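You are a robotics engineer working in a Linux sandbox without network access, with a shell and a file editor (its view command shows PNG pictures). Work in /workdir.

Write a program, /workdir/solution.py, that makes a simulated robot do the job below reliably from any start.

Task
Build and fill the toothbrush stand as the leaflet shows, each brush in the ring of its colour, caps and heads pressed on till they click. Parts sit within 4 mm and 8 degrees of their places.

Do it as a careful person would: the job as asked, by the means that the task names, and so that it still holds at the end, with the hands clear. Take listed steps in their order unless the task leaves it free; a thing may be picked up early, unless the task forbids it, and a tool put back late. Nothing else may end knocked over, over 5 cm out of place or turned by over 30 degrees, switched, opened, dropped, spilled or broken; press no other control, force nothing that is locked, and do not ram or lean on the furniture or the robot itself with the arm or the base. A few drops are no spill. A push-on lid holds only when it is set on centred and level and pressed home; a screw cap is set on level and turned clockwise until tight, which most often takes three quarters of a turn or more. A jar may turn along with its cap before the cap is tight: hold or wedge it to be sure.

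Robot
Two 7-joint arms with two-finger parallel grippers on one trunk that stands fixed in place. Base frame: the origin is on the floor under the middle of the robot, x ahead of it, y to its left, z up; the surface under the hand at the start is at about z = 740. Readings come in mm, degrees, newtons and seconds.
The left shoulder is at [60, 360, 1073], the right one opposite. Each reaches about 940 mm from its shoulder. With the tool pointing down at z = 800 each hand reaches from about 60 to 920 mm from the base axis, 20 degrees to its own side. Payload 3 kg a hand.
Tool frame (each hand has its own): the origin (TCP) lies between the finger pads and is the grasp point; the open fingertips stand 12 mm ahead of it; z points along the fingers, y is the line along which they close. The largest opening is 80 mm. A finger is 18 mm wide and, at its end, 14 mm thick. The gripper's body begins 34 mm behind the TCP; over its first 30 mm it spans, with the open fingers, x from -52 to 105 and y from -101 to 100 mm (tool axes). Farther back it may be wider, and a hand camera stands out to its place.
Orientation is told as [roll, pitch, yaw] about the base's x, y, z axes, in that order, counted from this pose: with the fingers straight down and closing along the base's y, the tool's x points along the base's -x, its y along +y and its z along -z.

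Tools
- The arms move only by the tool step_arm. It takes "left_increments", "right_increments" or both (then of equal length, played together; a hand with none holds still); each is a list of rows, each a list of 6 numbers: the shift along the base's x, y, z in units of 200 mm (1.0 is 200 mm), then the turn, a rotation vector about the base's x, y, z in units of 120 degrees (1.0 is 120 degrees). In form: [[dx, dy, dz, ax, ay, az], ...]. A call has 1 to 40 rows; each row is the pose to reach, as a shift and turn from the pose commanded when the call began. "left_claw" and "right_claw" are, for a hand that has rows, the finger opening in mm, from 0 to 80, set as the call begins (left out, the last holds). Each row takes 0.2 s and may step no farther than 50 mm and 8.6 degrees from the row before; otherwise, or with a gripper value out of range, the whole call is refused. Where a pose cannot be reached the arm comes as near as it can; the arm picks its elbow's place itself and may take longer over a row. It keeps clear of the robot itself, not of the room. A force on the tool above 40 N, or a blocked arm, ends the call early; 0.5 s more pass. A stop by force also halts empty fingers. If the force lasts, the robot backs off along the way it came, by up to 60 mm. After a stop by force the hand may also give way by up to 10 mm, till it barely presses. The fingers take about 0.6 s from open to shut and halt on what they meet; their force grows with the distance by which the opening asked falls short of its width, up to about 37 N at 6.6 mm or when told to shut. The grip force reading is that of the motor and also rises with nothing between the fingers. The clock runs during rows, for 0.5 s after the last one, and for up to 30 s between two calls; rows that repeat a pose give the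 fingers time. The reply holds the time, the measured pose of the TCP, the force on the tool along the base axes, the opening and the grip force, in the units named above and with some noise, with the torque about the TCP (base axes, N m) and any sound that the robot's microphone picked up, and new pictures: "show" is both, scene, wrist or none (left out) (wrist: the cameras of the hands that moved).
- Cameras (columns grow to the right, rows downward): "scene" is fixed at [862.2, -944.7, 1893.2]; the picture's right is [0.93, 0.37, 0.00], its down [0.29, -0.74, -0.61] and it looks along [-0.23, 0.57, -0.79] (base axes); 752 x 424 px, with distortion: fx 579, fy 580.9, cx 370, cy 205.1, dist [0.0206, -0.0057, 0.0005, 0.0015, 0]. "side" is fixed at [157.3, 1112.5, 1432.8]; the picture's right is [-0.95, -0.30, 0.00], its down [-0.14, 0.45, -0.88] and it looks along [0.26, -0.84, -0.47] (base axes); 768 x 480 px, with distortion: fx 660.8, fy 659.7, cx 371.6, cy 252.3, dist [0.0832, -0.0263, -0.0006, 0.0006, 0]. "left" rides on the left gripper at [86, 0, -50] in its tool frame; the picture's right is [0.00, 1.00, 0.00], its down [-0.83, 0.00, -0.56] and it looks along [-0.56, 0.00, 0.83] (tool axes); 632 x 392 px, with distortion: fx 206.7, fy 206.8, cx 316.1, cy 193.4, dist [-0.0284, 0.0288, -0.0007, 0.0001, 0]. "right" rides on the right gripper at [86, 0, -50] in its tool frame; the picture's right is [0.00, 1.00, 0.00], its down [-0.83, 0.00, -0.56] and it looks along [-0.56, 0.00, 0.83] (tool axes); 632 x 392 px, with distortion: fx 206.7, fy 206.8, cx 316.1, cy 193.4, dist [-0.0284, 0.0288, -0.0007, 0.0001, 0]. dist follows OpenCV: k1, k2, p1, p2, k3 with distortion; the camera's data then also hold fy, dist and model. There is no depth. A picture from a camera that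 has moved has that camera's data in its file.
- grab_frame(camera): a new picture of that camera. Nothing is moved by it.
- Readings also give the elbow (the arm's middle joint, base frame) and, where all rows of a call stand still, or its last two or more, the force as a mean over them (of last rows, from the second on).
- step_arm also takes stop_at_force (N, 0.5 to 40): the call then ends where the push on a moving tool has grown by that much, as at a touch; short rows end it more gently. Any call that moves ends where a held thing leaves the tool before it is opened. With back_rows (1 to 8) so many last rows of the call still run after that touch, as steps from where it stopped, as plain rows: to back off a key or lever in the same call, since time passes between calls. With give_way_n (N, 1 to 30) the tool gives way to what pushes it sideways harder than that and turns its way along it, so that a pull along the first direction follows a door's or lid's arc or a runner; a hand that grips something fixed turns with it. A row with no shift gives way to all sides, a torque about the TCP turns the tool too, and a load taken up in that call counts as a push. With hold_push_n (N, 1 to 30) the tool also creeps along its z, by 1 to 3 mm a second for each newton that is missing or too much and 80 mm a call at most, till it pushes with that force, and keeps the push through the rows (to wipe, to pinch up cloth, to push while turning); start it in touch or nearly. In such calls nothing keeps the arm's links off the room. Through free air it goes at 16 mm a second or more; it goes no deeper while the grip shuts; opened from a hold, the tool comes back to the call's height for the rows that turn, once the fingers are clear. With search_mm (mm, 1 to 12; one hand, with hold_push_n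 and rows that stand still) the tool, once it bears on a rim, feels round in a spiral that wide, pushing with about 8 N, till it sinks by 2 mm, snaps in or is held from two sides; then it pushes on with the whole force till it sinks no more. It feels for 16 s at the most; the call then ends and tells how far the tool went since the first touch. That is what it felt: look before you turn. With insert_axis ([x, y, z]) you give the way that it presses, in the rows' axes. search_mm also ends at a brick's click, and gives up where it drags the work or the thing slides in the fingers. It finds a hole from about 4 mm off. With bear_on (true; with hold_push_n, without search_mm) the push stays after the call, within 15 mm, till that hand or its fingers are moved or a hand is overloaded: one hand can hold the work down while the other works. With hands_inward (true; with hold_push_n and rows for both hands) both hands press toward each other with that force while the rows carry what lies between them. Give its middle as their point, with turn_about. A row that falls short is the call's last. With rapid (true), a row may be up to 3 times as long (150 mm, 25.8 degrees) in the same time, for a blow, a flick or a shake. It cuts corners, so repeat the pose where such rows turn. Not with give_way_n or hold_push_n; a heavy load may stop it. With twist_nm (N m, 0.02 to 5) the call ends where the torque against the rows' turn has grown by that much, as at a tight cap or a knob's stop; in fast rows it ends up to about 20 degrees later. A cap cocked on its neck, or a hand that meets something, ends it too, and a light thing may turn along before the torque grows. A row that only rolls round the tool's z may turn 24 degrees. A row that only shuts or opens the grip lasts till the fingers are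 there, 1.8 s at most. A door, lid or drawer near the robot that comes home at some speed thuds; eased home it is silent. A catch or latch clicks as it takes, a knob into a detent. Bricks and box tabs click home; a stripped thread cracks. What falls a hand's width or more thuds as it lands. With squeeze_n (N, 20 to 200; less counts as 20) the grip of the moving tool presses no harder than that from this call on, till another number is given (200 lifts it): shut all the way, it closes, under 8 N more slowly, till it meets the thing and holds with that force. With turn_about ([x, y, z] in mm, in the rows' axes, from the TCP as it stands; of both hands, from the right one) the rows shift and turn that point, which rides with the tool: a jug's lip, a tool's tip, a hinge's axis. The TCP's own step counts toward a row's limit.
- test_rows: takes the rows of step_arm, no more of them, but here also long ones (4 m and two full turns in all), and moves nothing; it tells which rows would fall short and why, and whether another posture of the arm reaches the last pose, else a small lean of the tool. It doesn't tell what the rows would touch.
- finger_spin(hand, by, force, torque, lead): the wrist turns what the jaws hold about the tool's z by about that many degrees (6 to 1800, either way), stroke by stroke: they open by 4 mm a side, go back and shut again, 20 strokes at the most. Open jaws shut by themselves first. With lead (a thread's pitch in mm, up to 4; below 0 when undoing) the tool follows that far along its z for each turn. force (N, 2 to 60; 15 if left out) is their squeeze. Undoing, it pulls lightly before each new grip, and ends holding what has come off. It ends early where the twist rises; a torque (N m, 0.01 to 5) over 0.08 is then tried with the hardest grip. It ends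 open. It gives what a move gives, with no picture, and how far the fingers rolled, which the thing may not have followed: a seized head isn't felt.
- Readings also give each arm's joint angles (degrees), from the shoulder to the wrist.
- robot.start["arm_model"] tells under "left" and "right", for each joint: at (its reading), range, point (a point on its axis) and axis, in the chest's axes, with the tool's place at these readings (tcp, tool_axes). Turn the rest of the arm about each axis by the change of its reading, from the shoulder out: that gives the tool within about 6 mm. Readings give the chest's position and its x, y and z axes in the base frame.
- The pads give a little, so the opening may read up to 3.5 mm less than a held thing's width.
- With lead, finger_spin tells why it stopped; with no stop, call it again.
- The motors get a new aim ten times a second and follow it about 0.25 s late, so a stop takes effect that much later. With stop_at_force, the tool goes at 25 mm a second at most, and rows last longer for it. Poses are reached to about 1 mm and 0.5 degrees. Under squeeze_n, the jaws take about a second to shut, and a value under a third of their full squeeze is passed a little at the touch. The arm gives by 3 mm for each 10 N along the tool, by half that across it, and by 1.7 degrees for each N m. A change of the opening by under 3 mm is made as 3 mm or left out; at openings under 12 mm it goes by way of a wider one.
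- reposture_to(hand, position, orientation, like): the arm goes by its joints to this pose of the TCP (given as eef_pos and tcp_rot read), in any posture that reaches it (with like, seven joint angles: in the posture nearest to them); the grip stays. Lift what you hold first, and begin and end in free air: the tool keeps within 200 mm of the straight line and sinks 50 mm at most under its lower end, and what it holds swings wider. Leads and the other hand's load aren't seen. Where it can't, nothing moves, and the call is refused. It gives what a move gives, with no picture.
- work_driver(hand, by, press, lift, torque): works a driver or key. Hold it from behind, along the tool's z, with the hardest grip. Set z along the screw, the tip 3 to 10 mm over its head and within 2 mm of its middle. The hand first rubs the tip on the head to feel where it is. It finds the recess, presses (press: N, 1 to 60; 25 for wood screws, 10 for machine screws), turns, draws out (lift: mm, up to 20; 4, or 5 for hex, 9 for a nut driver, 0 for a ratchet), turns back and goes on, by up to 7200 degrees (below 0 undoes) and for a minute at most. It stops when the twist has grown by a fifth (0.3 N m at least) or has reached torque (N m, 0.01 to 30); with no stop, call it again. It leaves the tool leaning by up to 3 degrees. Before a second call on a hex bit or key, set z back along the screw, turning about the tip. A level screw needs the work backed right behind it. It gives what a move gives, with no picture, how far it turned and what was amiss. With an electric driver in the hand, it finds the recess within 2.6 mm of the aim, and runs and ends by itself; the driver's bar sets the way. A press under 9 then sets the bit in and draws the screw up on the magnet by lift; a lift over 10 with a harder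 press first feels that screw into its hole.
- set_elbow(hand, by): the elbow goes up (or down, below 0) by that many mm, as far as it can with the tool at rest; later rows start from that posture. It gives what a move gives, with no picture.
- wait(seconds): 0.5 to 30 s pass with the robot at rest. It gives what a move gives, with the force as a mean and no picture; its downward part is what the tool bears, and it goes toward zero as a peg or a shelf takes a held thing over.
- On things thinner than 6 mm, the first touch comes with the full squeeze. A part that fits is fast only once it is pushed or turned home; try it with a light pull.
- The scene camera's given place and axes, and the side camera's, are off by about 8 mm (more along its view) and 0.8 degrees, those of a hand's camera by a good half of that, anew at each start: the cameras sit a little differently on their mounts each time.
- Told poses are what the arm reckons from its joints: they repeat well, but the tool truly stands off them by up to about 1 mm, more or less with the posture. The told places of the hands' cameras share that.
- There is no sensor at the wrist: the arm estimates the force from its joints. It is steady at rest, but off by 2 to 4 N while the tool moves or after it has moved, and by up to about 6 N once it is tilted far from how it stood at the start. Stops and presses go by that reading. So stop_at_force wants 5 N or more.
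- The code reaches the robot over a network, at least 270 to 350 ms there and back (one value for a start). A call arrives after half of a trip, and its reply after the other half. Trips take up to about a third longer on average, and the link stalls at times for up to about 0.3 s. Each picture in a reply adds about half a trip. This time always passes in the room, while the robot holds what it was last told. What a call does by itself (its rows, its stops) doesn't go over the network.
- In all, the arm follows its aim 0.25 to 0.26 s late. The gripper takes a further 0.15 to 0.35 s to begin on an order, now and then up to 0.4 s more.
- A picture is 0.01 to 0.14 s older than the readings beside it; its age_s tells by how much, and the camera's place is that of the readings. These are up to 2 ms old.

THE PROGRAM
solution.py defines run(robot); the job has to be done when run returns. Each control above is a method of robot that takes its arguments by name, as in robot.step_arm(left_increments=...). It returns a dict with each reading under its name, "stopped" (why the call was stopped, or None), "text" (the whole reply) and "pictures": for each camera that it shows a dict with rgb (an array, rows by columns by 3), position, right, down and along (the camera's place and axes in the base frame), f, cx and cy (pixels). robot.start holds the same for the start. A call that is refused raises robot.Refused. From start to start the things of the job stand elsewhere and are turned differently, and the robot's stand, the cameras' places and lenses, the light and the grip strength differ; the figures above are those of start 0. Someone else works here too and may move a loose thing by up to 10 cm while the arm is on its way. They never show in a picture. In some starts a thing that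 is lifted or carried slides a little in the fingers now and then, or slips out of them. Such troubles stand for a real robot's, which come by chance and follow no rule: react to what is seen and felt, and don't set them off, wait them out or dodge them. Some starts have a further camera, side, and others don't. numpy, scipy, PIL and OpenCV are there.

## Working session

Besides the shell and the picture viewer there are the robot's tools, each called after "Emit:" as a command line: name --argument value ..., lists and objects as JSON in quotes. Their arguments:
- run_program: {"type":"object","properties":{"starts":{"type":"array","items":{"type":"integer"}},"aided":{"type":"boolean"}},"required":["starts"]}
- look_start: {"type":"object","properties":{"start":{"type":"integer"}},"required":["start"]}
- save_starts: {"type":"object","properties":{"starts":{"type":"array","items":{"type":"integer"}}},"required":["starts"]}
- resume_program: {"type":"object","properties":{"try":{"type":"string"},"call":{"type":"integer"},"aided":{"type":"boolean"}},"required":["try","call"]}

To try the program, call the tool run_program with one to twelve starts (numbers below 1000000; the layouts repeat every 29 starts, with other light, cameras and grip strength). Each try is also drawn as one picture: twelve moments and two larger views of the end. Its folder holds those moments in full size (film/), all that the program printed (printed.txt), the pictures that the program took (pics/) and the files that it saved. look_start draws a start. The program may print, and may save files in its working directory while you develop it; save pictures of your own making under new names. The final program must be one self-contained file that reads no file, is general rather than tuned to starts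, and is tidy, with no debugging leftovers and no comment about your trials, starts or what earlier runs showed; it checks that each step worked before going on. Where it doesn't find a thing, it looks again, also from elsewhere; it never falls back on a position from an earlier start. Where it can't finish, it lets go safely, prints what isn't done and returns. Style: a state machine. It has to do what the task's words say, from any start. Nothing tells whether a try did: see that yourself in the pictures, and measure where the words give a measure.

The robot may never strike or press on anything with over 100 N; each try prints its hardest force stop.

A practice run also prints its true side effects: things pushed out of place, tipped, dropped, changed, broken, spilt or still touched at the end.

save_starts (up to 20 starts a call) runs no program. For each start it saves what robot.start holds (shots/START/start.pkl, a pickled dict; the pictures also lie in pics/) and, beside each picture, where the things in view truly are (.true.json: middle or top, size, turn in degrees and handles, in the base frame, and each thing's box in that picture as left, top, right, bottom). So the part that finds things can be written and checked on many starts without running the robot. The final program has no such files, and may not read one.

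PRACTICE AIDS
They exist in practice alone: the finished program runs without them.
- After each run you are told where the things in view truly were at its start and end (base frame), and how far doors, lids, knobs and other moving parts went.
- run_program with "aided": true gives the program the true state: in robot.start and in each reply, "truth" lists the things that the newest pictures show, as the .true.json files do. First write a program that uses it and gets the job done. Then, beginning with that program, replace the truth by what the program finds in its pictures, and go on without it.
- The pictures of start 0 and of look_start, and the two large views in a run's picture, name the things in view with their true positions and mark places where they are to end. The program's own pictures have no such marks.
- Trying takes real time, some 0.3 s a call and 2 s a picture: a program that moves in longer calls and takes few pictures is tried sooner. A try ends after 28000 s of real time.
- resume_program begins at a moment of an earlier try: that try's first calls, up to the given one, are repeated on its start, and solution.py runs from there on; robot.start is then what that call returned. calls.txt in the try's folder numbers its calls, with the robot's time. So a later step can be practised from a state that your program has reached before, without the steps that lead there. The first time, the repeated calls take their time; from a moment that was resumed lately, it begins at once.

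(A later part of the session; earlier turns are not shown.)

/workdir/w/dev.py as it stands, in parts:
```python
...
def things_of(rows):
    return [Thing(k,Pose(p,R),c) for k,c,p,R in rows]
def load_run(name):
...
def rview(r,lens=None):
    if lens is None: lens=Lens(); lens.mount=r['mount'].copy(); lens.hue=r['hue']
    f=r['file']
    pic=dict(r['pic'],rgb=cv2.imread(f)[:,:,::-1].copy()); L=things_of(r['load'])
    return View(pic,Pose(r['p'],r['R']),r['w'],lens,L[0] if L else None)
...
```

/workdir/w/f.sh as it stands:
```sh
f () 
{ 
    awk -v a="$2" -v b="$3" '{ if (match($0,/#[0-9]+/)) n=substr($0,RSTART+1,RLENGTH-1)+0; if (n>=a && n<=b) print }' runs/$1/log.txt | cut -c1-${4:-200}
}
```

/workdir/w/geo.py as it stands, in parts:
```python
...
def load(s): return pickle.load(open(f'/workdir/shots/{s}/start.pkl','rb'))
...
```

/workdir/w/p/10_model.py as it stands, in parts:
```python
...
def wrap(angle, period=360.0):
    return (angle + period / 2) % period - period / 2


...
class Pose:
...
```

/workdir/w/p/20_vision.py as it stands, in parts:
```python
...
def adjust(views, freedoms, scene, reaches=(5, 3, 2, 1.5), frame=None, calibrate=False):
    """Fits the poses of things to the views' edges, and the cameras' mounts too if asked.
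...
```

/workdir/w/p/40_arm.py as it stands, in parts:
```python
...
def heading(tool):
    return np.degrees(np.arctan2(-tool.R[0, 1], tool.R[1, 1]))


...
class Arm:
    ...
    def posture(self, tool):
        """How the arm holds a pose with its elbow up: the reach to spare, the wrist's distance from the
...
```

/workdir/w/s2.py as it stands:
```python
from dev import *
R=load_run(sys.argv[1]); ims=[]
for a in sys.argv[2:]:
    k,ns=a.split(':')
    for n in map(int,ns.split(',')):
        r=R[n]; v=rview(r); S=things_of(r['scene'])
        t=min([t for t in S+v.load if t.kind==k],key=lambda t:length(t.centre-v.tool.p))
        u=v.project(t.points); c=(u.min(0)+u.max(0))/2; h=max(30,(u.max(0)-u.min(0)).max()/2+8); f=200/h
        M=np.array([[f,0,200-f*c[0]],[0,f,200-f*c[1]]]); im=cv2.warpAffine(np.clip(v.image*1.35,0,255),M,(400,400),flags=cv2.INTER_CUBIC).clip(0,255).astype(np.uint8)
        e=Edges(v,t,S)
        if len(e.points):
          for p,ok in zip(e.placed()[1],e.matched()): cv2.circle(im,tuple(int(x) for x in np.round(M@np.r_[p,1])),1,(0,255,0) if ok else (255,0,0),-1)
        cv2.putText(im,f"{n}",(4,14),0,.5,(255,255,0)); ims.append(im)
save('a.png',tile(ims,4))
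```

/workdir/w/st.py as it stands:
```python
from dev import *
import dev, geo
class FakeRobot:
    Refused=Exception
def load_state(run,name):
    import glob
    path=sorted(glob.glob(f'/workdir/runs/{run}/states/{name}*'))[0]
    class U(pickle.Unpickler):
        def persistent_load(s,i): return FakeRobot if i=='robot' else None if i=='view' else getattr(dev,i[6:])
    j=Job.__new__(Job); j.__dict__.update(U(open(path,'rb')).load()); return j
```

```bash
cd /workdir; sed -n 292,331p runs/020_start159/log.txt | cut -c1-170 | grep -v "fit base"; cd w; python3 s2.py 020_start159 handle:143,147,148,149,151,152,158,159
```

```text
== approach #142 ('handle', 'green', -26.0) green handle right cost 1.0 spin 0 end [551.5  21.5 748. ] tilt 0>0
   #143 t394 r n11 [ 648.4 -254.6  947.6] h48/0 e[-0.  -0.1 -0.8] 0.4 F[0.2, -1.3, 0.0] w38.1 q3:21    LOOK
  fit green handle v1 d(tool)[-0.3, 0.13, 0.01] r[-0. -0. -0.] -> [ 648.5 -254.2  746. ] y-91.9 l0.0 q0.85/249 c0.97
   #144 t396 r n3 [ 648.  -253.8  896.6] h49/0 e[-0.5  0.4  0.2] 0.5 F[-1.8, -2.1, 2.4] w38.1 q3:20    LOOK
  fit green handle v2 d(tool)[0.0, -0.12, 0.05] r[-0. -0. -0.] -> [ 648.6 -254.3  746. ] y-91.9 l0.0 q0.85/492 c0.99
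== grasp #144 ('handle', 'green', -26.0) 
   #145 t397 r n1 [ 649.4 -254.8  892.6] h48/0 e[ 0.8 -0.5  0. ] 0.3 F[0.4, -1.4, 1.2] w38.1 q3:20    
   #146 t401 r n14 [ 647.9 -254.1  844.3] h48/0 e[-0.7  0.2 -0.1] 0.3 F[0.6, -1.9, 1.0] w38.1 q3:18 {'stop_at_force': 10}   
   #147 t402 r n1 [ 648.1 -254.2  844.6] h48/0 e[ 0.2 -0.1  0.3] 0.1 F[0.7, -2.0, 0.9] w38.1 q3:18    LOOK
  fit green handle v1 d(tool)[-0.19, 0.1, 0.03] r[-0. -0.  0.] -> [ 648.6 -254.1  746. ] y-91.9 l0.0 q0.77/207 c0.74
  fit green handle v3 d(tool)[0.15, -0.05, -0.01] r[-0. -0. -0.] -> [ 648.6 -254.2  746. ] y-91.9 l0.0 q0.83/699 c0.89
   #148 t404 r n2 [ 648.  -254.2  844.6] h48/0 e[-0.1  0.   0. ] 0.1 F[0.8, -2.0, 1.0] w25.2 q3:18    LOOK
  fit green handle v1 d(tool)[-0.04, 0.44, -0.01] r[ 0.2 -0.   0. ] -> [ 648.3 -253.9  746. ] y-91.9 l0.1 q0.73/153 c0.71
== carry #148 ('handle', 'green', -26.0) 
   #149 t409 r n19 [551.5  21.  954. ] h46/0 e[ 0.1 -0.1 -0.6] 0.4 F[0.0, -2.4, -1.1] w25.2 q3:28    LOOK
== align #149 ('handle', 'green', -26.0) 
  fit shelf v1 d(tool)[-0.09, -0.07, -0.01] r[ 0. -0. -0.] -> [549.6  -4.5 806. ] y-94.6 l0.0 q0.89/368 c0.95
   #150 t410 r n2 [552.   21.1 939.3] h46/0 e[0.5 0.1 0.7] 0.3 F[-0.4, -0.5, -0.6] w25.2 q3:28    LOOK
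  fit shelf v2 d(tool)[0.04, 0.04, -0.06] r[ 0. -0.  0.] -> [549.6  -4.5 806. ] y-94.6 l0.0 q0.89/725 c0.96
   #151 t413 r n2 [551.2  21.  922.7] h45/1 e[-0.4 -0.  -0.9] 0.3 F[0.3, -0.5, 0.9] w25.2 q3:27    LOOK
  fit shelf v3 d(tool)[-0.01, -0.04, 0.01] r[ 0. -0. -0.] -> [549.5  -4.4 806. ] y-94.6 l0.0 q0.89/1075 c0.96
== insert #151 ('handle', 'green', -26.0) target [551.6  21.5 748. ] y-94.5 l0.0
   #152 t417 r n6 [551.2  21.  917.4] h45/0 e[-0.3 -0.   0.9] 0.5 F[0.9, -0.7, 0.1] w25.2 q3:27    
   #153 t419 r n6 [552.   21.6 916.2] h46/0 e[ 0.3  0.5 -0.3] 0.3 F[-0.2, -1.1, -1.0] w25.2 q3:27    
   #154 t421 r n6 [551.8  21.6 916.6] h45/0 e[0.1 0.3 0.1] 0.3 F[0.5, -0.2, 0.7] w25.2 q3:27    
   #155 t423 r n6 [551.5  20.6 916.5] h46/0 e[-0.1 -0.6 -0. ] 0.3 F[-0.7, 0.0, 0.0] w25.2 q3:27    
== lower #155 ('handle', 'green', -26.0) height 70.0 err(tool) [  0.5  -0.2 -70. ] heard False
   #156 t432 r n39 [551.6  21.3 846.6] h46/0 e[0.1 0.7 7.1] 0.1 F[0.3, -2.1, 0.8] w25.2 q3:24 {'stop_at_force': 8}  39 (right hand): the force on the tool changed by as m
== release #156 ('handle', 'green', -26.0) height 0.1 err(tool) [-0.1  0.  -0.1] heard False
   #157 t433 r n2 [551.7  21.3 846.6] h46/0 e[0.1 0.  0. ] 0.0 F[0.5, -1.8, 1.0] w38.1 q3:24    
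== verify #157 ('handle', 'green', -26.0) 
   #158 t435 r n5 [551.6  20.4 896.3] h46/0 e[-0.1 -0.9 -0.1] 0.0 F[-0.5, -0.4, -0.2] w38.1 q3:26    LOOK
   #159 t437 r n4 [552.   21.3 940.1] h46/0 e[ 0.3  0.  -0.3] 0.0 F[0.4, -1.3, 1.6] w38.1 q3:27    LOOK
  fit shelf v2 d(tool)[0.82, -0.45, -0.01] r[ 0.   0.  -0.1] -> [549.3  -5.2 806.2] y-94.5 l0.0 q0.88/750 c0.98
  fit green handle v2 d(tool)[0.51, 0.28, -0.08] r[ 0.2  0.2 -2.8] -> [550.7  20.6 748.2] y-91.7 l0.3 q0.78/401 c0.94
== next_step #159 ('handle', 'green', -26.0) Traceback (most recent call last):
  File "/workdir/w/s2.py", line 6, in <module>
    r=R[n]; v=rview(r); S=things_of(r['scene'])
      ~^^^
KeyError: 152
```

View /workdir/w/a.png

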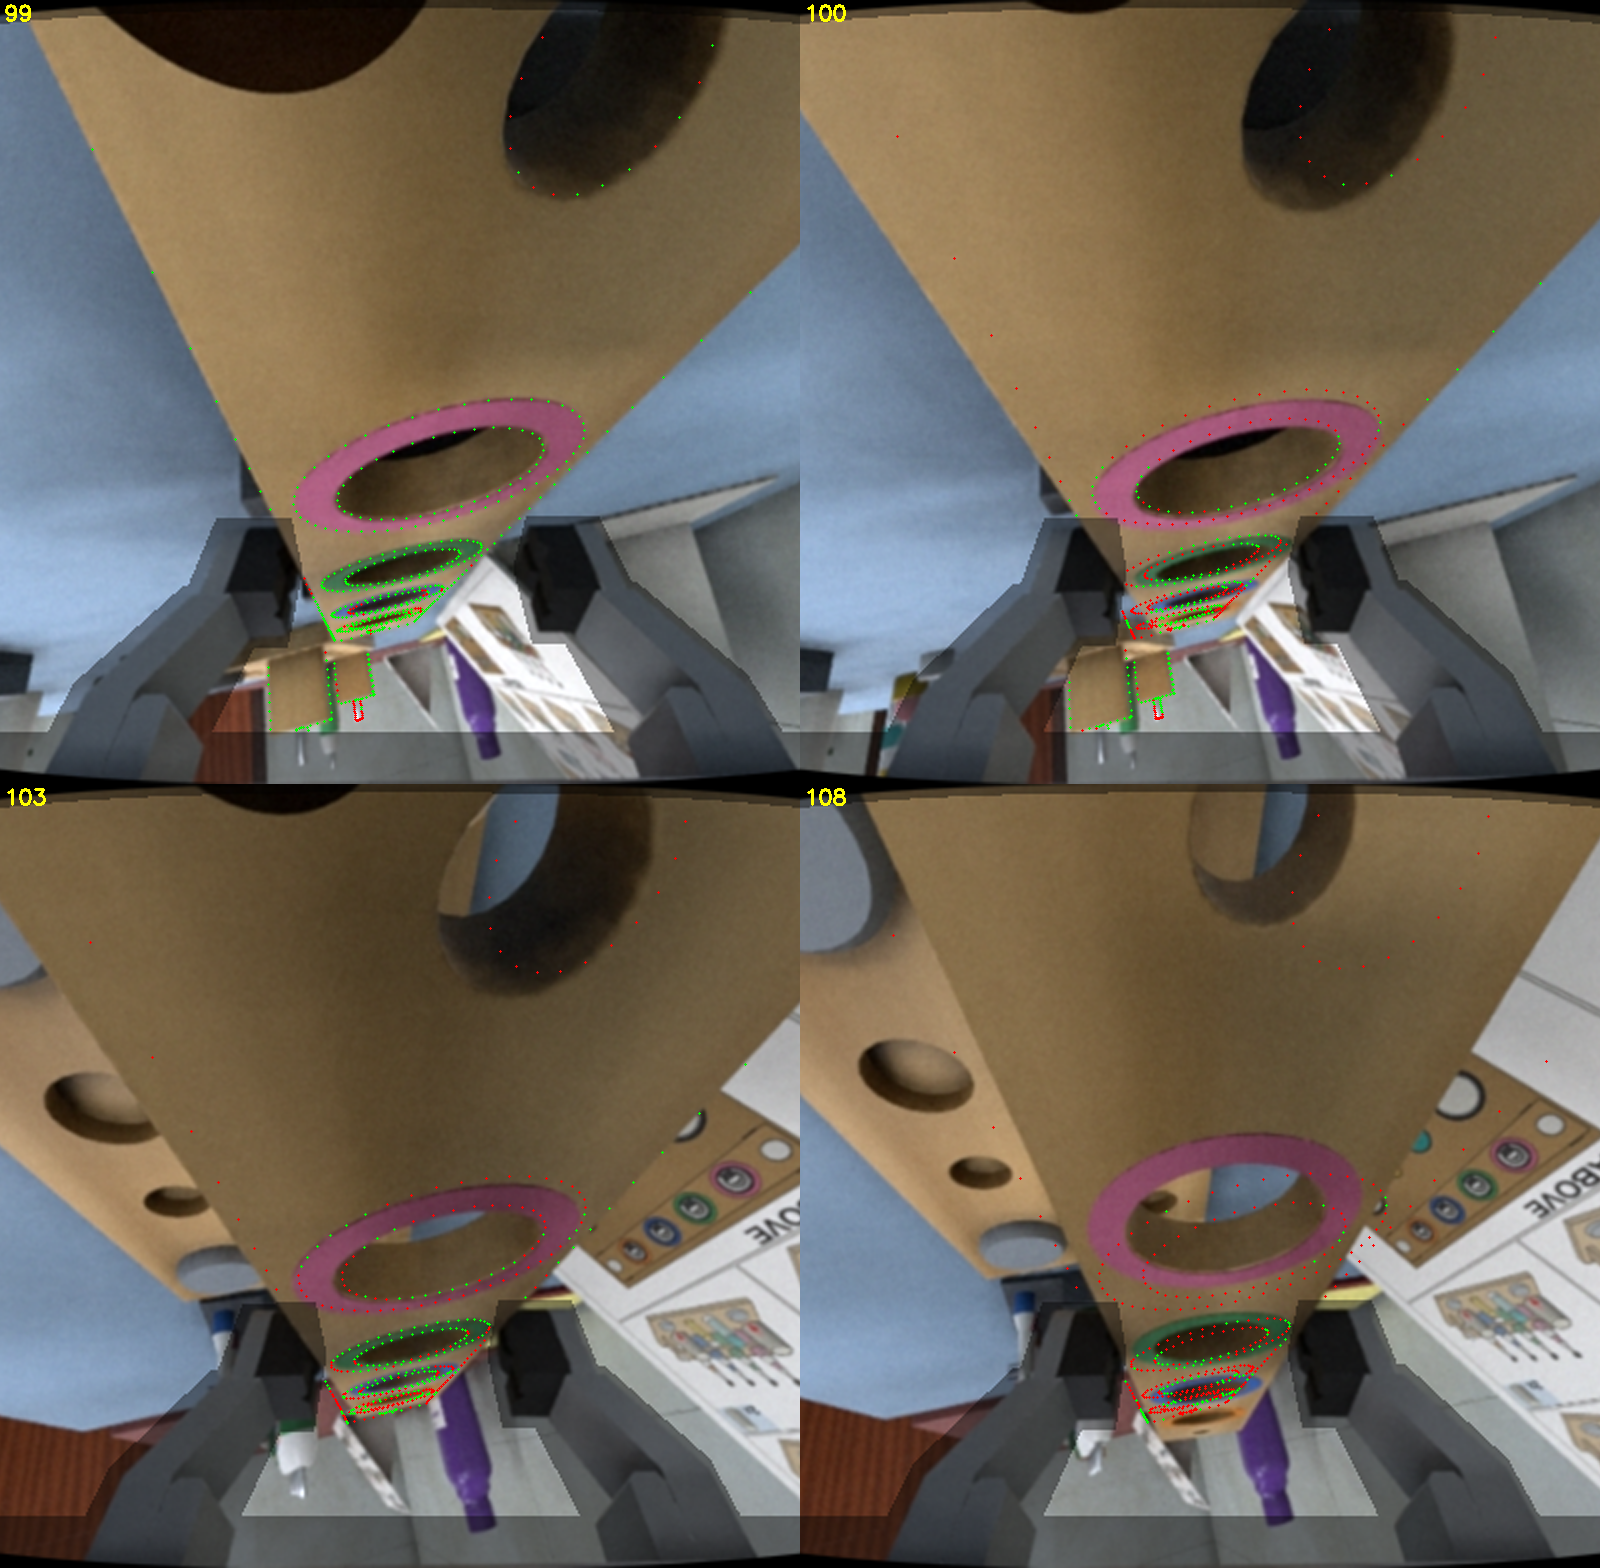

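```bash
cd /workdir/w; python3 s2.py 020_start159 handle:147,148,151,158 && python3 - <<'E'
import cv2; im=cv2.imread('/workdir/w/a.png'); print(im.shape)
E
```

```text
(400, 1600, 3)
```

View /workdir/w/a.png

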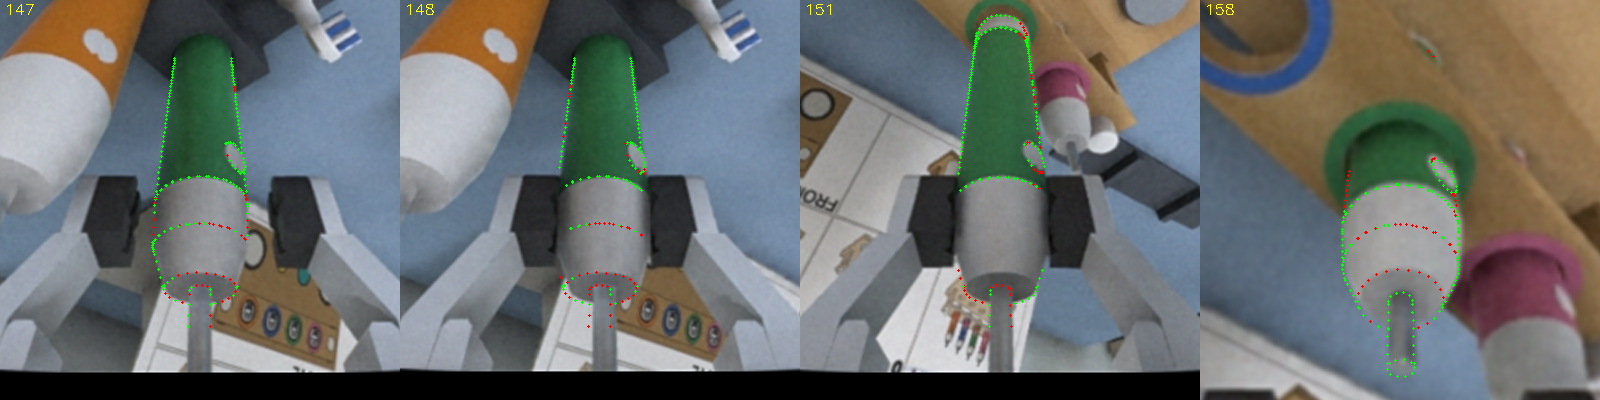

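```bash
cd /workdir/w; cat > t21.py <<'E'
# accuracy of a handle's yaw, measured after release / in hand
from dev import *
import os
rows=[]
for d in sorted(glob.glob('/workdir/runs/01[4-9]*')):
    try: R=load_run(os.path.basename(d))
    except Exception as e: continue
    L=list(R.values())
    for a,b in zip(L,L[1:]):
        if a['state']=='verify' and b['state']=='verify' and b.get('truth'):
            S=things_of(b['scene']); t=S[-1]
            if t.kind!='handle' or t.pose.p[2]<747.5: continue
            T=[x for x in b['truth'] if x['name']==t.colour+' brush handle']
            if not T: continue
            V=[rview(a),rview(b)]; p0=t.pose; out=[]
            for prior in (2,8):
                t.pose=p0; adjust(V,{t:(3,3,2,2,2,prior)},S); out.append(wrap(t.pose.yaw-T[0]['yaw']))
            rows.append((wrap(heading(b and V[1].tool)-p0.yaw-90),wrap(p0.yaw-T[0]['yaw']),*out))
rows=np.array(sorted(rows)); np.set_printoptions(precision=1)
for r in rows: print(r,end=' ')
print(); print(len(rows),np.sqrt((rows**2).mean(0)))
E
python3 t21.py
```

```text
[-51.1  -1.9  -1.5  -0.9] [-50.4   0.7   0.   -0.8] [-50.4   0.5   0.6   0.7] [-50.4   0.2   0.1   0.2] [-50.3   2.    1.2   0.2] [-50.3   0.6   0.4   0.4] [-50.2  -0.4  -0.5  -0.6] [-50.1   1.8   1.3   0.1] [-50.    2.8   1.9   0.7] [-49.9   5.5   3.2   1.3] [-49.9   1.6   0.7  -0.2] [-49.8  -0.3  -0.2  -0. ] [-49.6  -0.8  -0.1   0.4] [-45.7   2.4   1.1  -0.6] [-45.4   0.1  -0.5  -0.7] [-45.3  -0.1   0.   -0.2] [-45.2  -0.   -0.5  -1. ] [-45.2  -0.   -0.1  -0.1] [-45.   -0.1  -0.4  -0.7] [-45.    0.    0.   -0.2] [-45.    0.1  -0.2  -0.8] [44.8  0.2  0.3  0.2] [44.9  0.5 -0.2 -1.1] [45.1 -0.1  0.4  0.5] [45.2  0.4  0.8  1.2] [45.2 -0.9 -0.7 -0.3] [45.3 -0.6 -0.7 -1.2] [45.4 -0.6 -0.4 -0.1] [45.4 -0.5 -0.5 -0.9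] [45.4 -0.4 -0.1  0.2] [45.5  0.1 -0.  -0.1] [45.6 -0.6 -0.3 -0.1] [45.8 -1.  -0.6 -0.4] [49.5 -0.2 -0.2 -0.1] [49.7 -3.1 -1.6 -1.1] [49.7 -0.7 -0.1  0.9] [49.7  0.8  0.4 -0.3] [49.7  0.3 -0.2 -0.5] [49.7  0.7  0.3 -0.2] [49.8  0.2 -0.  -0.2] [49.8 -2.8 -1.6 -0.7] [49.8  0.6  0.3 -0. ] [49.9  0.1  0.1  0.1] [49.9 -0.3 -0.   0.4] [49.9 -0.4 -0.9 -1.7] [49.9  0.7  0.9  1.2] [50.  -2.  -1.3 -0.8] [50.  -2.9 -1.5  0.2] [50.  -0.5 -0.4 -0.2] [50.   0.3  0.7  1. ] [50.  -0.8 -0.2  0.7] [50.1  0.5 -0.2 -0.7] [50.1 -0.3 -0.6 -0.9] [50.1  0.3  0.  -0.8] [50.1  0.2 -0.1 -0.3] [50.2 -0.9 -0.9 -0.9] [50.2 -0.9 -0.9 -0.9] [50.3  0.1  0.3  0.3] [50.3 -2.8 -1.8  0.1] [50.3  0.1  0.   0.1] [50.3 -0.5 -0.1  0.2] [50.5  0.2 -0.3 -0.7] [50.5 -0.4  0.3  0.8] [50.5 -2.  -1.1 -0.1] [50.5  0.1 -0.1 -0.2] [50.5 -0.3  0.1  1.2] 
66 [48.7  1.3  0.8  0.7]
```

```bash
cd /workdir; . w/f.sh; f 020_start155 420 494 175 | grep -v "^  fit base\|^  search\|fit shelf" | cut -c1-175
```

```text
== next_step #420 ('cup', 'white', 96) 
== plan #420 ('cup', 'white', 96) 
== approach #422 ('cup', 'white', 96) cup left cost 1.8 spin -60 end [ 457.6 -234.6  758. ] tilt 7>7
   #423 t1111 l n6 [399.7 108.9 885.1] h166/7 e[ 0.1  0.3 -0.3] 0.4 F[-1.0, 2.0, 2.7] w67.1 q3:-35    LOOK
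  fit cup v1 d(tool)[-2.14, 0.11, 0.24] r[0. 0. 0.] -> [397.5 109.  740. ] y-3.9 l0.0 q0.78/125 c0.65
   #424 t1113 l n3 [398.3 109.  833.7] h166/7 e[ 0.8 -0.   0.3] 0.3 F[-1.6, 2.1, 1.4] w67.1 q3:-36    LOOK
  fit cup v2 d(tool)[0.11, 0.08, -0.02] r[-0.  0.  0.] -> [397.6 108.9 740. ] y-3.9 l0.0 q0.92/250 c0.69
== grasp #424 ('cup', 'white', 96) 
   #425 t1114 l n1 [397.4 108.5 829.6] h166/7 e[-0.2 -0.4 -0.1] 0.4 F[-1.3, 1.6, 1.5] w67.1 q3:-35    
   #426 t1117 l n8 [397.4 109.2 804. ] h166/7 e[-0.2  0.3  0.6] 0.4 F[-1.0, 1.5, 2.0] w67.1 q3:-30 {'stop_at_force': 10}   
   #427 t1118 l n1 [397.4 109.2 804. ] h166/7 e[0. 0. 0.] 0.0 F[-0.9, 1.4, 1.8] w67.1 q3:-30    LOOK
  fit cup v1 d(tool)[0.28, -0.16, -0.24] r[ 0. -0. -0.] -> [397.9 109.  740.2] y-3.9 l0.0 q0.84/125 c0.73
  fit cup v3 d(tool)[-0.18, 0.07, -0.18] r[-0.  0.  0.] -> [397.8 108.9 740.2] y-3.9 l0.0 q0.89/375 c0.70
   #428 t1120 l n2 [397.4 109.2 803.5] h166/7 e[ 0.   0.  -0.5] 0.0 F[-1.0, 0.9, 1.4] w45.6 q3:-30    LOOK
  fit cup v1 d(tool)[-0.02, -0.14, -0.01] r[ 0.1 -0.  -0.1] -> [397.8 109.1 740.2] y-3.8 l0.1 q0.64/84 c0.73
== carry #428 ('cup', 'white', 96) 
   SLIPPED [418.5  -6.6 842.8] 17.2 stopped in row 11 (left hand): the held thing left the tool; the commanded pose is now the measured one
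== slipped #429 ('cup', 'white', 96) 
   #430 t1126 l n2 [418.4  -7.1 902.6] h-135/7 e[-0.1 -0.5 -0.2] 0.2 F[-0.9, 2.2, 1.5] w66.7 q3:-41    
== next_step #431 ('cup', 'white', 96) 
== find #431 ('cup', 'white', 96) cup [418.9  -6.4 740. ] y55.0 l0.0
   #434 t1133 l n7 [ 429.8    2.9 1010. ] h-140/20 e[0.3 0.4 0.5] 0.0 F[-1.7, 1.5, 0.5] w80.0 q3:-46    LOOK
   #437 t1139 l n14 [475.1 -54.1 997.7] h140/5 e[-0.5 -0.1 -0.2] 0.2 F[-1.7, 0.8, 1.3] w80.0 q3:-43    LOOK
   #440 t1146 l n24 [ 411.9    5.3 1009.6] h-60/20 e[-0.1 -0.3  0.1] 0.3 F[-0.3, 0.3, 1.3] w80.0 q3:-65    LOOK
  locate cup 0.94 [409.9  28.4 766. ] y-124.2 l92.8
== examine #440 ('cup', 'white', 96) cup [409.9  28.4 766. ] y-124.2 l92.8
   #443 t1152 l n6 [382.   12.3 881.9] h-60/5 e[-0.6 -0.7 -0.2] 0.1 F[-0.9, 1.5, 1.7] w80.0 q3:-45    LOOK
   #446 t1158 l n14 [428.4  31.8 872.5] h-140/12 e[-0.   0.6  0.2] 0.3 F[-1.5, 1.5, 0.6] w80.0 q3:-30    LOOK
   #448 t1164 l n24 [404.5   4.2 882.2] h20/20 e[-0.3 -0.3  0. ] 0.4 F[-0.9, 2.4, 2.2] w80.0 q3:-53    LOOK
   #451 t1171 l n22 [421.4 -20.7 875.8] h-145/2 e[0.4 0.4 0.4] 0.3 F[-0.5, 0.9, 1.2] w80.0 q3:-24    
   #452 t1175 l n13 [428.4 -32.6 872.1] h140/12 e[-0.  -0.1 -0.2] 0.5 F[-1.1, 1.7, 1.6] w80.0 q3:-12    LOOK
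  locate cup 0.91 [410.2  28.8 766.8] y-124.6 l93.7
  orient cup [410.2  28.9 766.9] y-124.6 l93.8 centre [390.6  -0.1 764.6] axis [-0.56, -0.83, -0.07] b0.91
== next_step #452 ('cup', 'white', 96) 
== plan #452 ('cup', 'white', 96) 
== approach #453 ('cup', 'white', 96) cup left cost 4.0 spin None end [440. 320. 740.] tilt 48>46
   #454 t1186 l n18 [379.1 -16.4 870.2] h-124/48 e[-0.3  0.2 -0.1] 0.4 F[-0.6, 0.9, 0.8] w66.7 q3:-49    LOOK
  fit cup v1 d(tool)[0.14, -0.14, -0.57] r[ 0.1  0.3 -0.1] -> [409.9  28.7 767.4] y-124.4 l94.1 q0.97/128 c0.99
   #455 t1187 l n3 [379.5 -17.2 818.4] h-124/49 e[ 0.2 -0.3 -0.4] 0.5 F[-0.9, 1.3, 0.5] w66.7 q3:-45    LOOK
  fit cup v2 d(tool)[0.15, 0.13, 0.1] r[-0.   0.5  0. ] -> [410.1  28.7 767.4] y-124.4 l94.6 q0.98/256 c0.98
== grasp #455 ('cup', 'white', 96) 
   #456 t1188 l n1 [379.7 -16.8 814.6] h-124/49 e[ 0.2 -0.1  0.2] 0.3 F[-2.5, 0.7, 0.7] w66.7 q3:-44    
   #457 t1192 l n15 [379.6 -17.  763.5] h-124/49 e[ 0.1 -0.3  0.4] 0.2 F[-1.2, 0.4, 1.9] w66.7 q3:-41 {'stop_at_force': 10}   
   #458 t1194 l n1 [379.4 -17.  763.6] h-124/49 e[-0.2  0.   0.1] 0.0 F[-1.2, 0.5, 1.8] w66.7 q3:-41    LOOK
  fit cup v1 d(tool)[-0.28, -0.35, 0.13] r[ 0.1 -0.1  0.1] -> [409.7  28.9 767.2] y-124.6 l94.4 q0.95/120 c0.96
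  fit cup v3 d(tool)[-0.18, 0.14, 0.19] r[ 0.  -0.3 -0.1] -> [409.9  28.8 766.9] y-124.5 l94.1 q0.99/377 c0.98
   #459 t1196 l n2 [379.6 -16.9 763.4] h-124/49 e[ 0.2  0.1 -0.2] 0.4 F[-0.9, 0.5, 2.0] w46.8 q3:-41    LOOK
  fit cup v1 d(tool)[-0.05, 0.5, -0.01] r[ 0.   0.  -0.1] -> [410.3  28.5 766.9] y-124.3 l94.1 q0.93/97 c0.97
== carry #459 ('cup', 'white', 96) 
   #460 t1201 l n19 [439.8 321.1 835.3] h-124/45 e[-0.3  0.6  0.4] 0.4 F[-1.8, 1.4, 0.7] w46.8 q3:-28    LOOK
   #461 t1202 l n1 [440.  320.6 807.9] h-124/45 e[-0.1  0.1 -1. ] 0.4 F[-2.2, 1.6, 1.9] w46.8 q3:-26    
== lower #461 ('cup', 'white', 96) height 13.0 err(tool) [  0.2   0.2 -13. ] heard False
   #462 t1206 l n22 [440.3 320.1 795.4] h-124/45 e[ 0.3 -0.5 13.5] 0.2 F[-1.7, 1.1, 2.9] w46.8 q3:-25 {'stop_at_force': 8}  14 (left hand): the force on the tool changed by as
== release #462 ('cup', 'white', 96) height 0.5 err(tool) [-0.   0.5 -0.5] heard False
   #463 t1208 l n2 [440.3 320.1 795.4] h-124/45 e[0. 0. 0.] 0.0 F[-1.8, 1.0, 2.1] w66.7 q3:-25    
== verify #463 ('cup', 'white', 96) 
   #464 t1209 l n4 [440.1 319.8 832.9] h-124/45 e[-0.2 -0.3 -0.2] 0.1 F[-0.8, 2.1, 0.2] w66.7 q3:-27    LOOK
   #465 t1211 l n4 [440.2 320.7 877.8] h-124/45 e[-0.1  0.6  0.7] 0.0 F[-1.7, 1.6, 0.2] w66.7 q3:-28    LOOK
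== examine #465 ('cup', 'white', 96) cup [440. 320. 740.] y-124.6 l0.0
   #467 t1214 l n10 [448.3 333.4 892.1] h-120/5 e[ 0.4 -0.3 -0.7] 0.4 F[0.5, 0.8, 1.8] w80.0 q3:-18    LOOK
   #469 t1219 l n14 [486.2 303.1 883.2] h160/12 e[-0.4  0.   0.1] 0.3 F[-0.4, 2.7, 1.2] w80.0 q3:-20    LOOK
   #471 t1225 l n24 [451.8 309.9 892.9] h-40/20 e[ 0.1 -0.3  0. ] 0.3 F[-1.5, 0.5, 2.2] w80.0 q3:-12    LOOK
   #473 t1230 l n17 [415.3 277.7 883.1] h60/12 e[0.1 0.6 0. ] 0.1 F[-0.4, 0.1, -0.3] w80.0 q3:1    LOOK
  locate cup 0.94 [439.9 318.9 740.2] y1.9 l0.4
  orient cup [439.9 319.  740. ] y1.9 l0.0 centre [439.9 319.  775. ] axis [0.0, 0.0, 1.0] b0.90
== next_step #473 ('cup', 'white', 96) 
== plan #473 ('cup', 'white', 96) 
== approach #474 ('cup', 'white', 96) cup left cost 2.1 spin -70 end [ 457.6 -234.6  758. ] tilt 7>7
   #475 t1238 l n22 [432.3 306.7 884.8] h-109/9 e[-0.4 -0.3  0.1] 0.2 F[0.0, 1.9, 0.8] w66.7 q3:-62    
   #476 t1242 l n12 [440.1 318.9 885.9] h-178/7 e[ 0.2 -0.1  0.5] 0.2 F[0.2, 2.0, 0.8] w66.7 q3:-77    LOOK
  fit cup v1 d(tool)[-1.4, -0.7, 0.2] r[ 0.  0. -0.] -> [438.4 319.6 740. ] y1.9 l0.0 q0.85/125 c0.81
   #477 t1244 l n3 [438.2 319.7 833.1] h-178/7 e[-0.2  0.1 -0.3] 0.2 F[-1.9, 1.9, 2.3] w66.7 q3:-113    LOOK
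  fit cup v2 d(tool)[0.07, -0.01, 0.01] r[ 0.  0. -0.] -> [438.5 319.6 740. ] y1.9 l0.0 q0.88/250 c0.80
== grasp #477 ('cup', 'white', 96) 
   #478 t1245 l n1 [438.3 319.2 828.7] h-178/7 e[-0.2 -0.4 -0.4] 0.2 F[-2.0, 1.9, 2.5] w66.7 q3:-115    
   #479 t1247 l n8 [438.9 319.9 803.6] h-178/7 e[0.4 0.3 0.2] 0.3 F[0.5, 2.3, 0.7] w66.7 q3:-126 {'stop_at_force': 10}   
   #480 t1248 l n1 [438.9 320.1 803.6] h-178/7 e[0.  0.2 0. ] 0.0 F[0.4, 2.2, 1.0] w66.7 q3:-126    LOOK
  fit cup v1 d(tool)[-1.76, 0.15, 0.07] r[-0. -0.  0.] -> [436.7 319.4 740.1] y1.9 l0.0 q0.73/125 c0.73
  fit cup v3 d(tool)[1.89, -0.06, -0.43] r[-0.  0.  0.] -> [438.7 319.5 740.2] y1.9 l0.0 q0.87/375 c0.77
   #481 t1251 l n2 [439.  320.1 803.6] h-178/7 e[0.1 0.  0. ] 0.4 F[0.1, 2.2, 0.4] w45.6 q3:-125    LOOK
  fit cup v1 d(tool)[0.0, -0.23, -0.0] r[ 0.1 -0.  -0.1] -> [438.7 319.8 740.2] y2.0 l0.1 q0.80/84 c0.74
== carry #481 ('cup', 'white', 96) 
   #482 t1257 l n32 [ 454.3 -126.3  904.1] h-52/7 e[ -2.9 108.6  33.7] 30.8 F[0.6, 0.5, -0.2] w45.6 q3:-93    LOOK
== back_off #482 ('cup', 'white', 96) 
   #483 t1259 l n2 [ 453.9 -126.3  943.9] h-52/7 e[-0.4  0.  -0.2] 0.1 F[0.0, 0.7, 0.1] w45.6 q3:-90    
== set_down #484 ('cup', 'white', 96) 
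   #485 t1261 l n1 [ 453.6 -126.3  943.6] h-52/7 e[-0.1  0.  -0.2] 0.1 F[-0.7, 0.3, 0.2] w45.6 q3:-95    
   cannot follow left [439.9 -40.5 810.4] 30 left hand would fall short: row 2, 3 (row 2: joint 1, 7 at its end (1 is at the shoulder); short by 5.0 mm and 3.0 degrees; anothe
== carry #487 ('cup', 'white', 96) 
   #488 t1266 l n12 [439.6 -40.  850.9] h-120/7 e[-0.2 -0.5  0.5] 0.3 F[-0.6, 1.4, 0.2] w45.6 q3:-99    LOOK
   #489 t1267 l n1 [440.4 -39.3 823.7] h-120/7 e[ 0.6  0.2 -0.7] 0.3 F[-1.7, 0.9, 2.5] w45.6 q3:-102    
== lower #489 ('cup', 'white', 96) height 13.3 err(tool) [  0.6   0.5 -13.3] heard False
   #490 t1272 l n22 [440.5 -39.3 803.7] h-120/7 e[0.1 0.  6.3] 0.2 F[-0.7, 2.4, 0.4] w45.6 q3:-104 {'stop_at_force': 8}  22 (left hand): the force on the tool changed by as mu
== release #490 ('cup', 'white', 96) height -6.7 err(tool) [0.6 0.4 6.7] heard False
   #491 t1274 l n2 [440.5 -39.3 803.7] h-120/7 e[0. 0. 0.] 0.0 F[-0.9, 2.3, 0.4] w67.5 q3:-104    
== verify #491 ('cup', 'white', 96) 
   #492 t1276 l n4 [440.1 -38.7 837.9] h-120/7 e[-0.4  0.6 -0.5] 0.1 F[-1.0, 0.4, 0.3] w67.5 q3:-101    LOOK
   #493 t1277 l n4 [440.2 -39.5 883.3] h-120/7 e[-0.3 -0.2  0.9] 0.0 F[0.2, 2.5, 0.0] w67.5 q3:-96    LOOK
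  fit cup v2 d(tool)[0.44, -0.01, -0.06] r[-0.7  0.  -6. ] -> [440.2 -39.6 740. ] y66.0 l0.0 q0.92/250 c0.90
== next_step #493 ('cup', 'white', 96) 
== plan #493 ('cup', 'white', 96) 
```

```bash
cd /workdir/w; cat > t22.py <<'E'
from dev import *
from st import load_state
import os
j=load_state('020_start155','0420_plan'); A={a.name:a for a in j.arms}; print([(a.name,a.roll_range) for a in j.arms])
rows=[]
for d in sorted(glob.glob('/workdir/runs/019*')+glob.glob('/workdir/runs/02*')):
    for r in pickle.load(open(d+'/views.pkl','rb')):
        if r['state'] in('grasp','align'):
            a=A[r['hand']]; p=a.posture(Pose(r['p'],r['R']))
            rows.append((p.roll,p.inner,r['q'][2],r['q'][6],p.twist,a.side,int(d[-3:]),r['n']))
rows=np.array(rows)
for lo,hi in((0,60),(60,100),(100,120),(120,135),(135,145),(145,170)):
    line=f'roll {lo}-{hi}: '
    for a,b in((0,300),(300,400),(400,500),(500,900)):
        m=(abs(rows[:,0])>=lo)&(abs(rows[:,0])<hi)&(rows[:,1]>=a)&(rows[:,1]<b)
        line+=f' | in{a}: n{m.sum()} q3 {np.median(abs(rows[m,2])) if m.any() else 0:.0f}/{abs(rows[m,2]).max(initial=0):.0f}'
    print(line)
np.set_printoptions(precision=0); print(rows[abs(rows[:,2])>55][::3])
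E
python3 t22.py
```

```text
[('left', [np.float64(-209.0), np.float64(119.0)]), ('right', [np.float64(-119.0), np.float64(209.0)])]
roll 0-60:  | in0: n0 q3 0/0 | in300: n58 q3 7/30 | in400: n200 q3 8/41 | in500: n343 q3 9/41
roll 60-100:  | in0: n1 q3 108/108 | in300: n36 q3 19/120 | in400: n116 q3 10/45 | in500: n174 q3 9/39
roll 100-120:  | in0: n0 q3 0/0 | in300: n0 q3 0/0 | in400: n15 q3 10/58 | in500: n15 q3 18/30
roll 120-135:  | in0: n0 q3 0/0 | in300: n0 q3 0/0 | in400: n8 q3 10/27 | in500: n15 q3 34/43
roll 135-145:  | in0: n0 q3 0/0 | in300: n0 q3 0/0 | in400: n4 q3 11/16 | in500: n4 q3 15/26
roll 145-170:  | in0: n4 q3 18/28 | in300: n9 q3 19/41 | in400: n4 q3 9/10 | in500: n8 q3 21/23
[[ -64.  386.   59.   63.    0.   -1.  145.  214.]
 [ -67.  341.   80.   39.    0.   -1.  145.  232.]
 [ -87.  298.  108.   67.   37.   -1.  147.  395.]
 [-175.  320. -125. -146.    3.    1.  155.  481.]]
```

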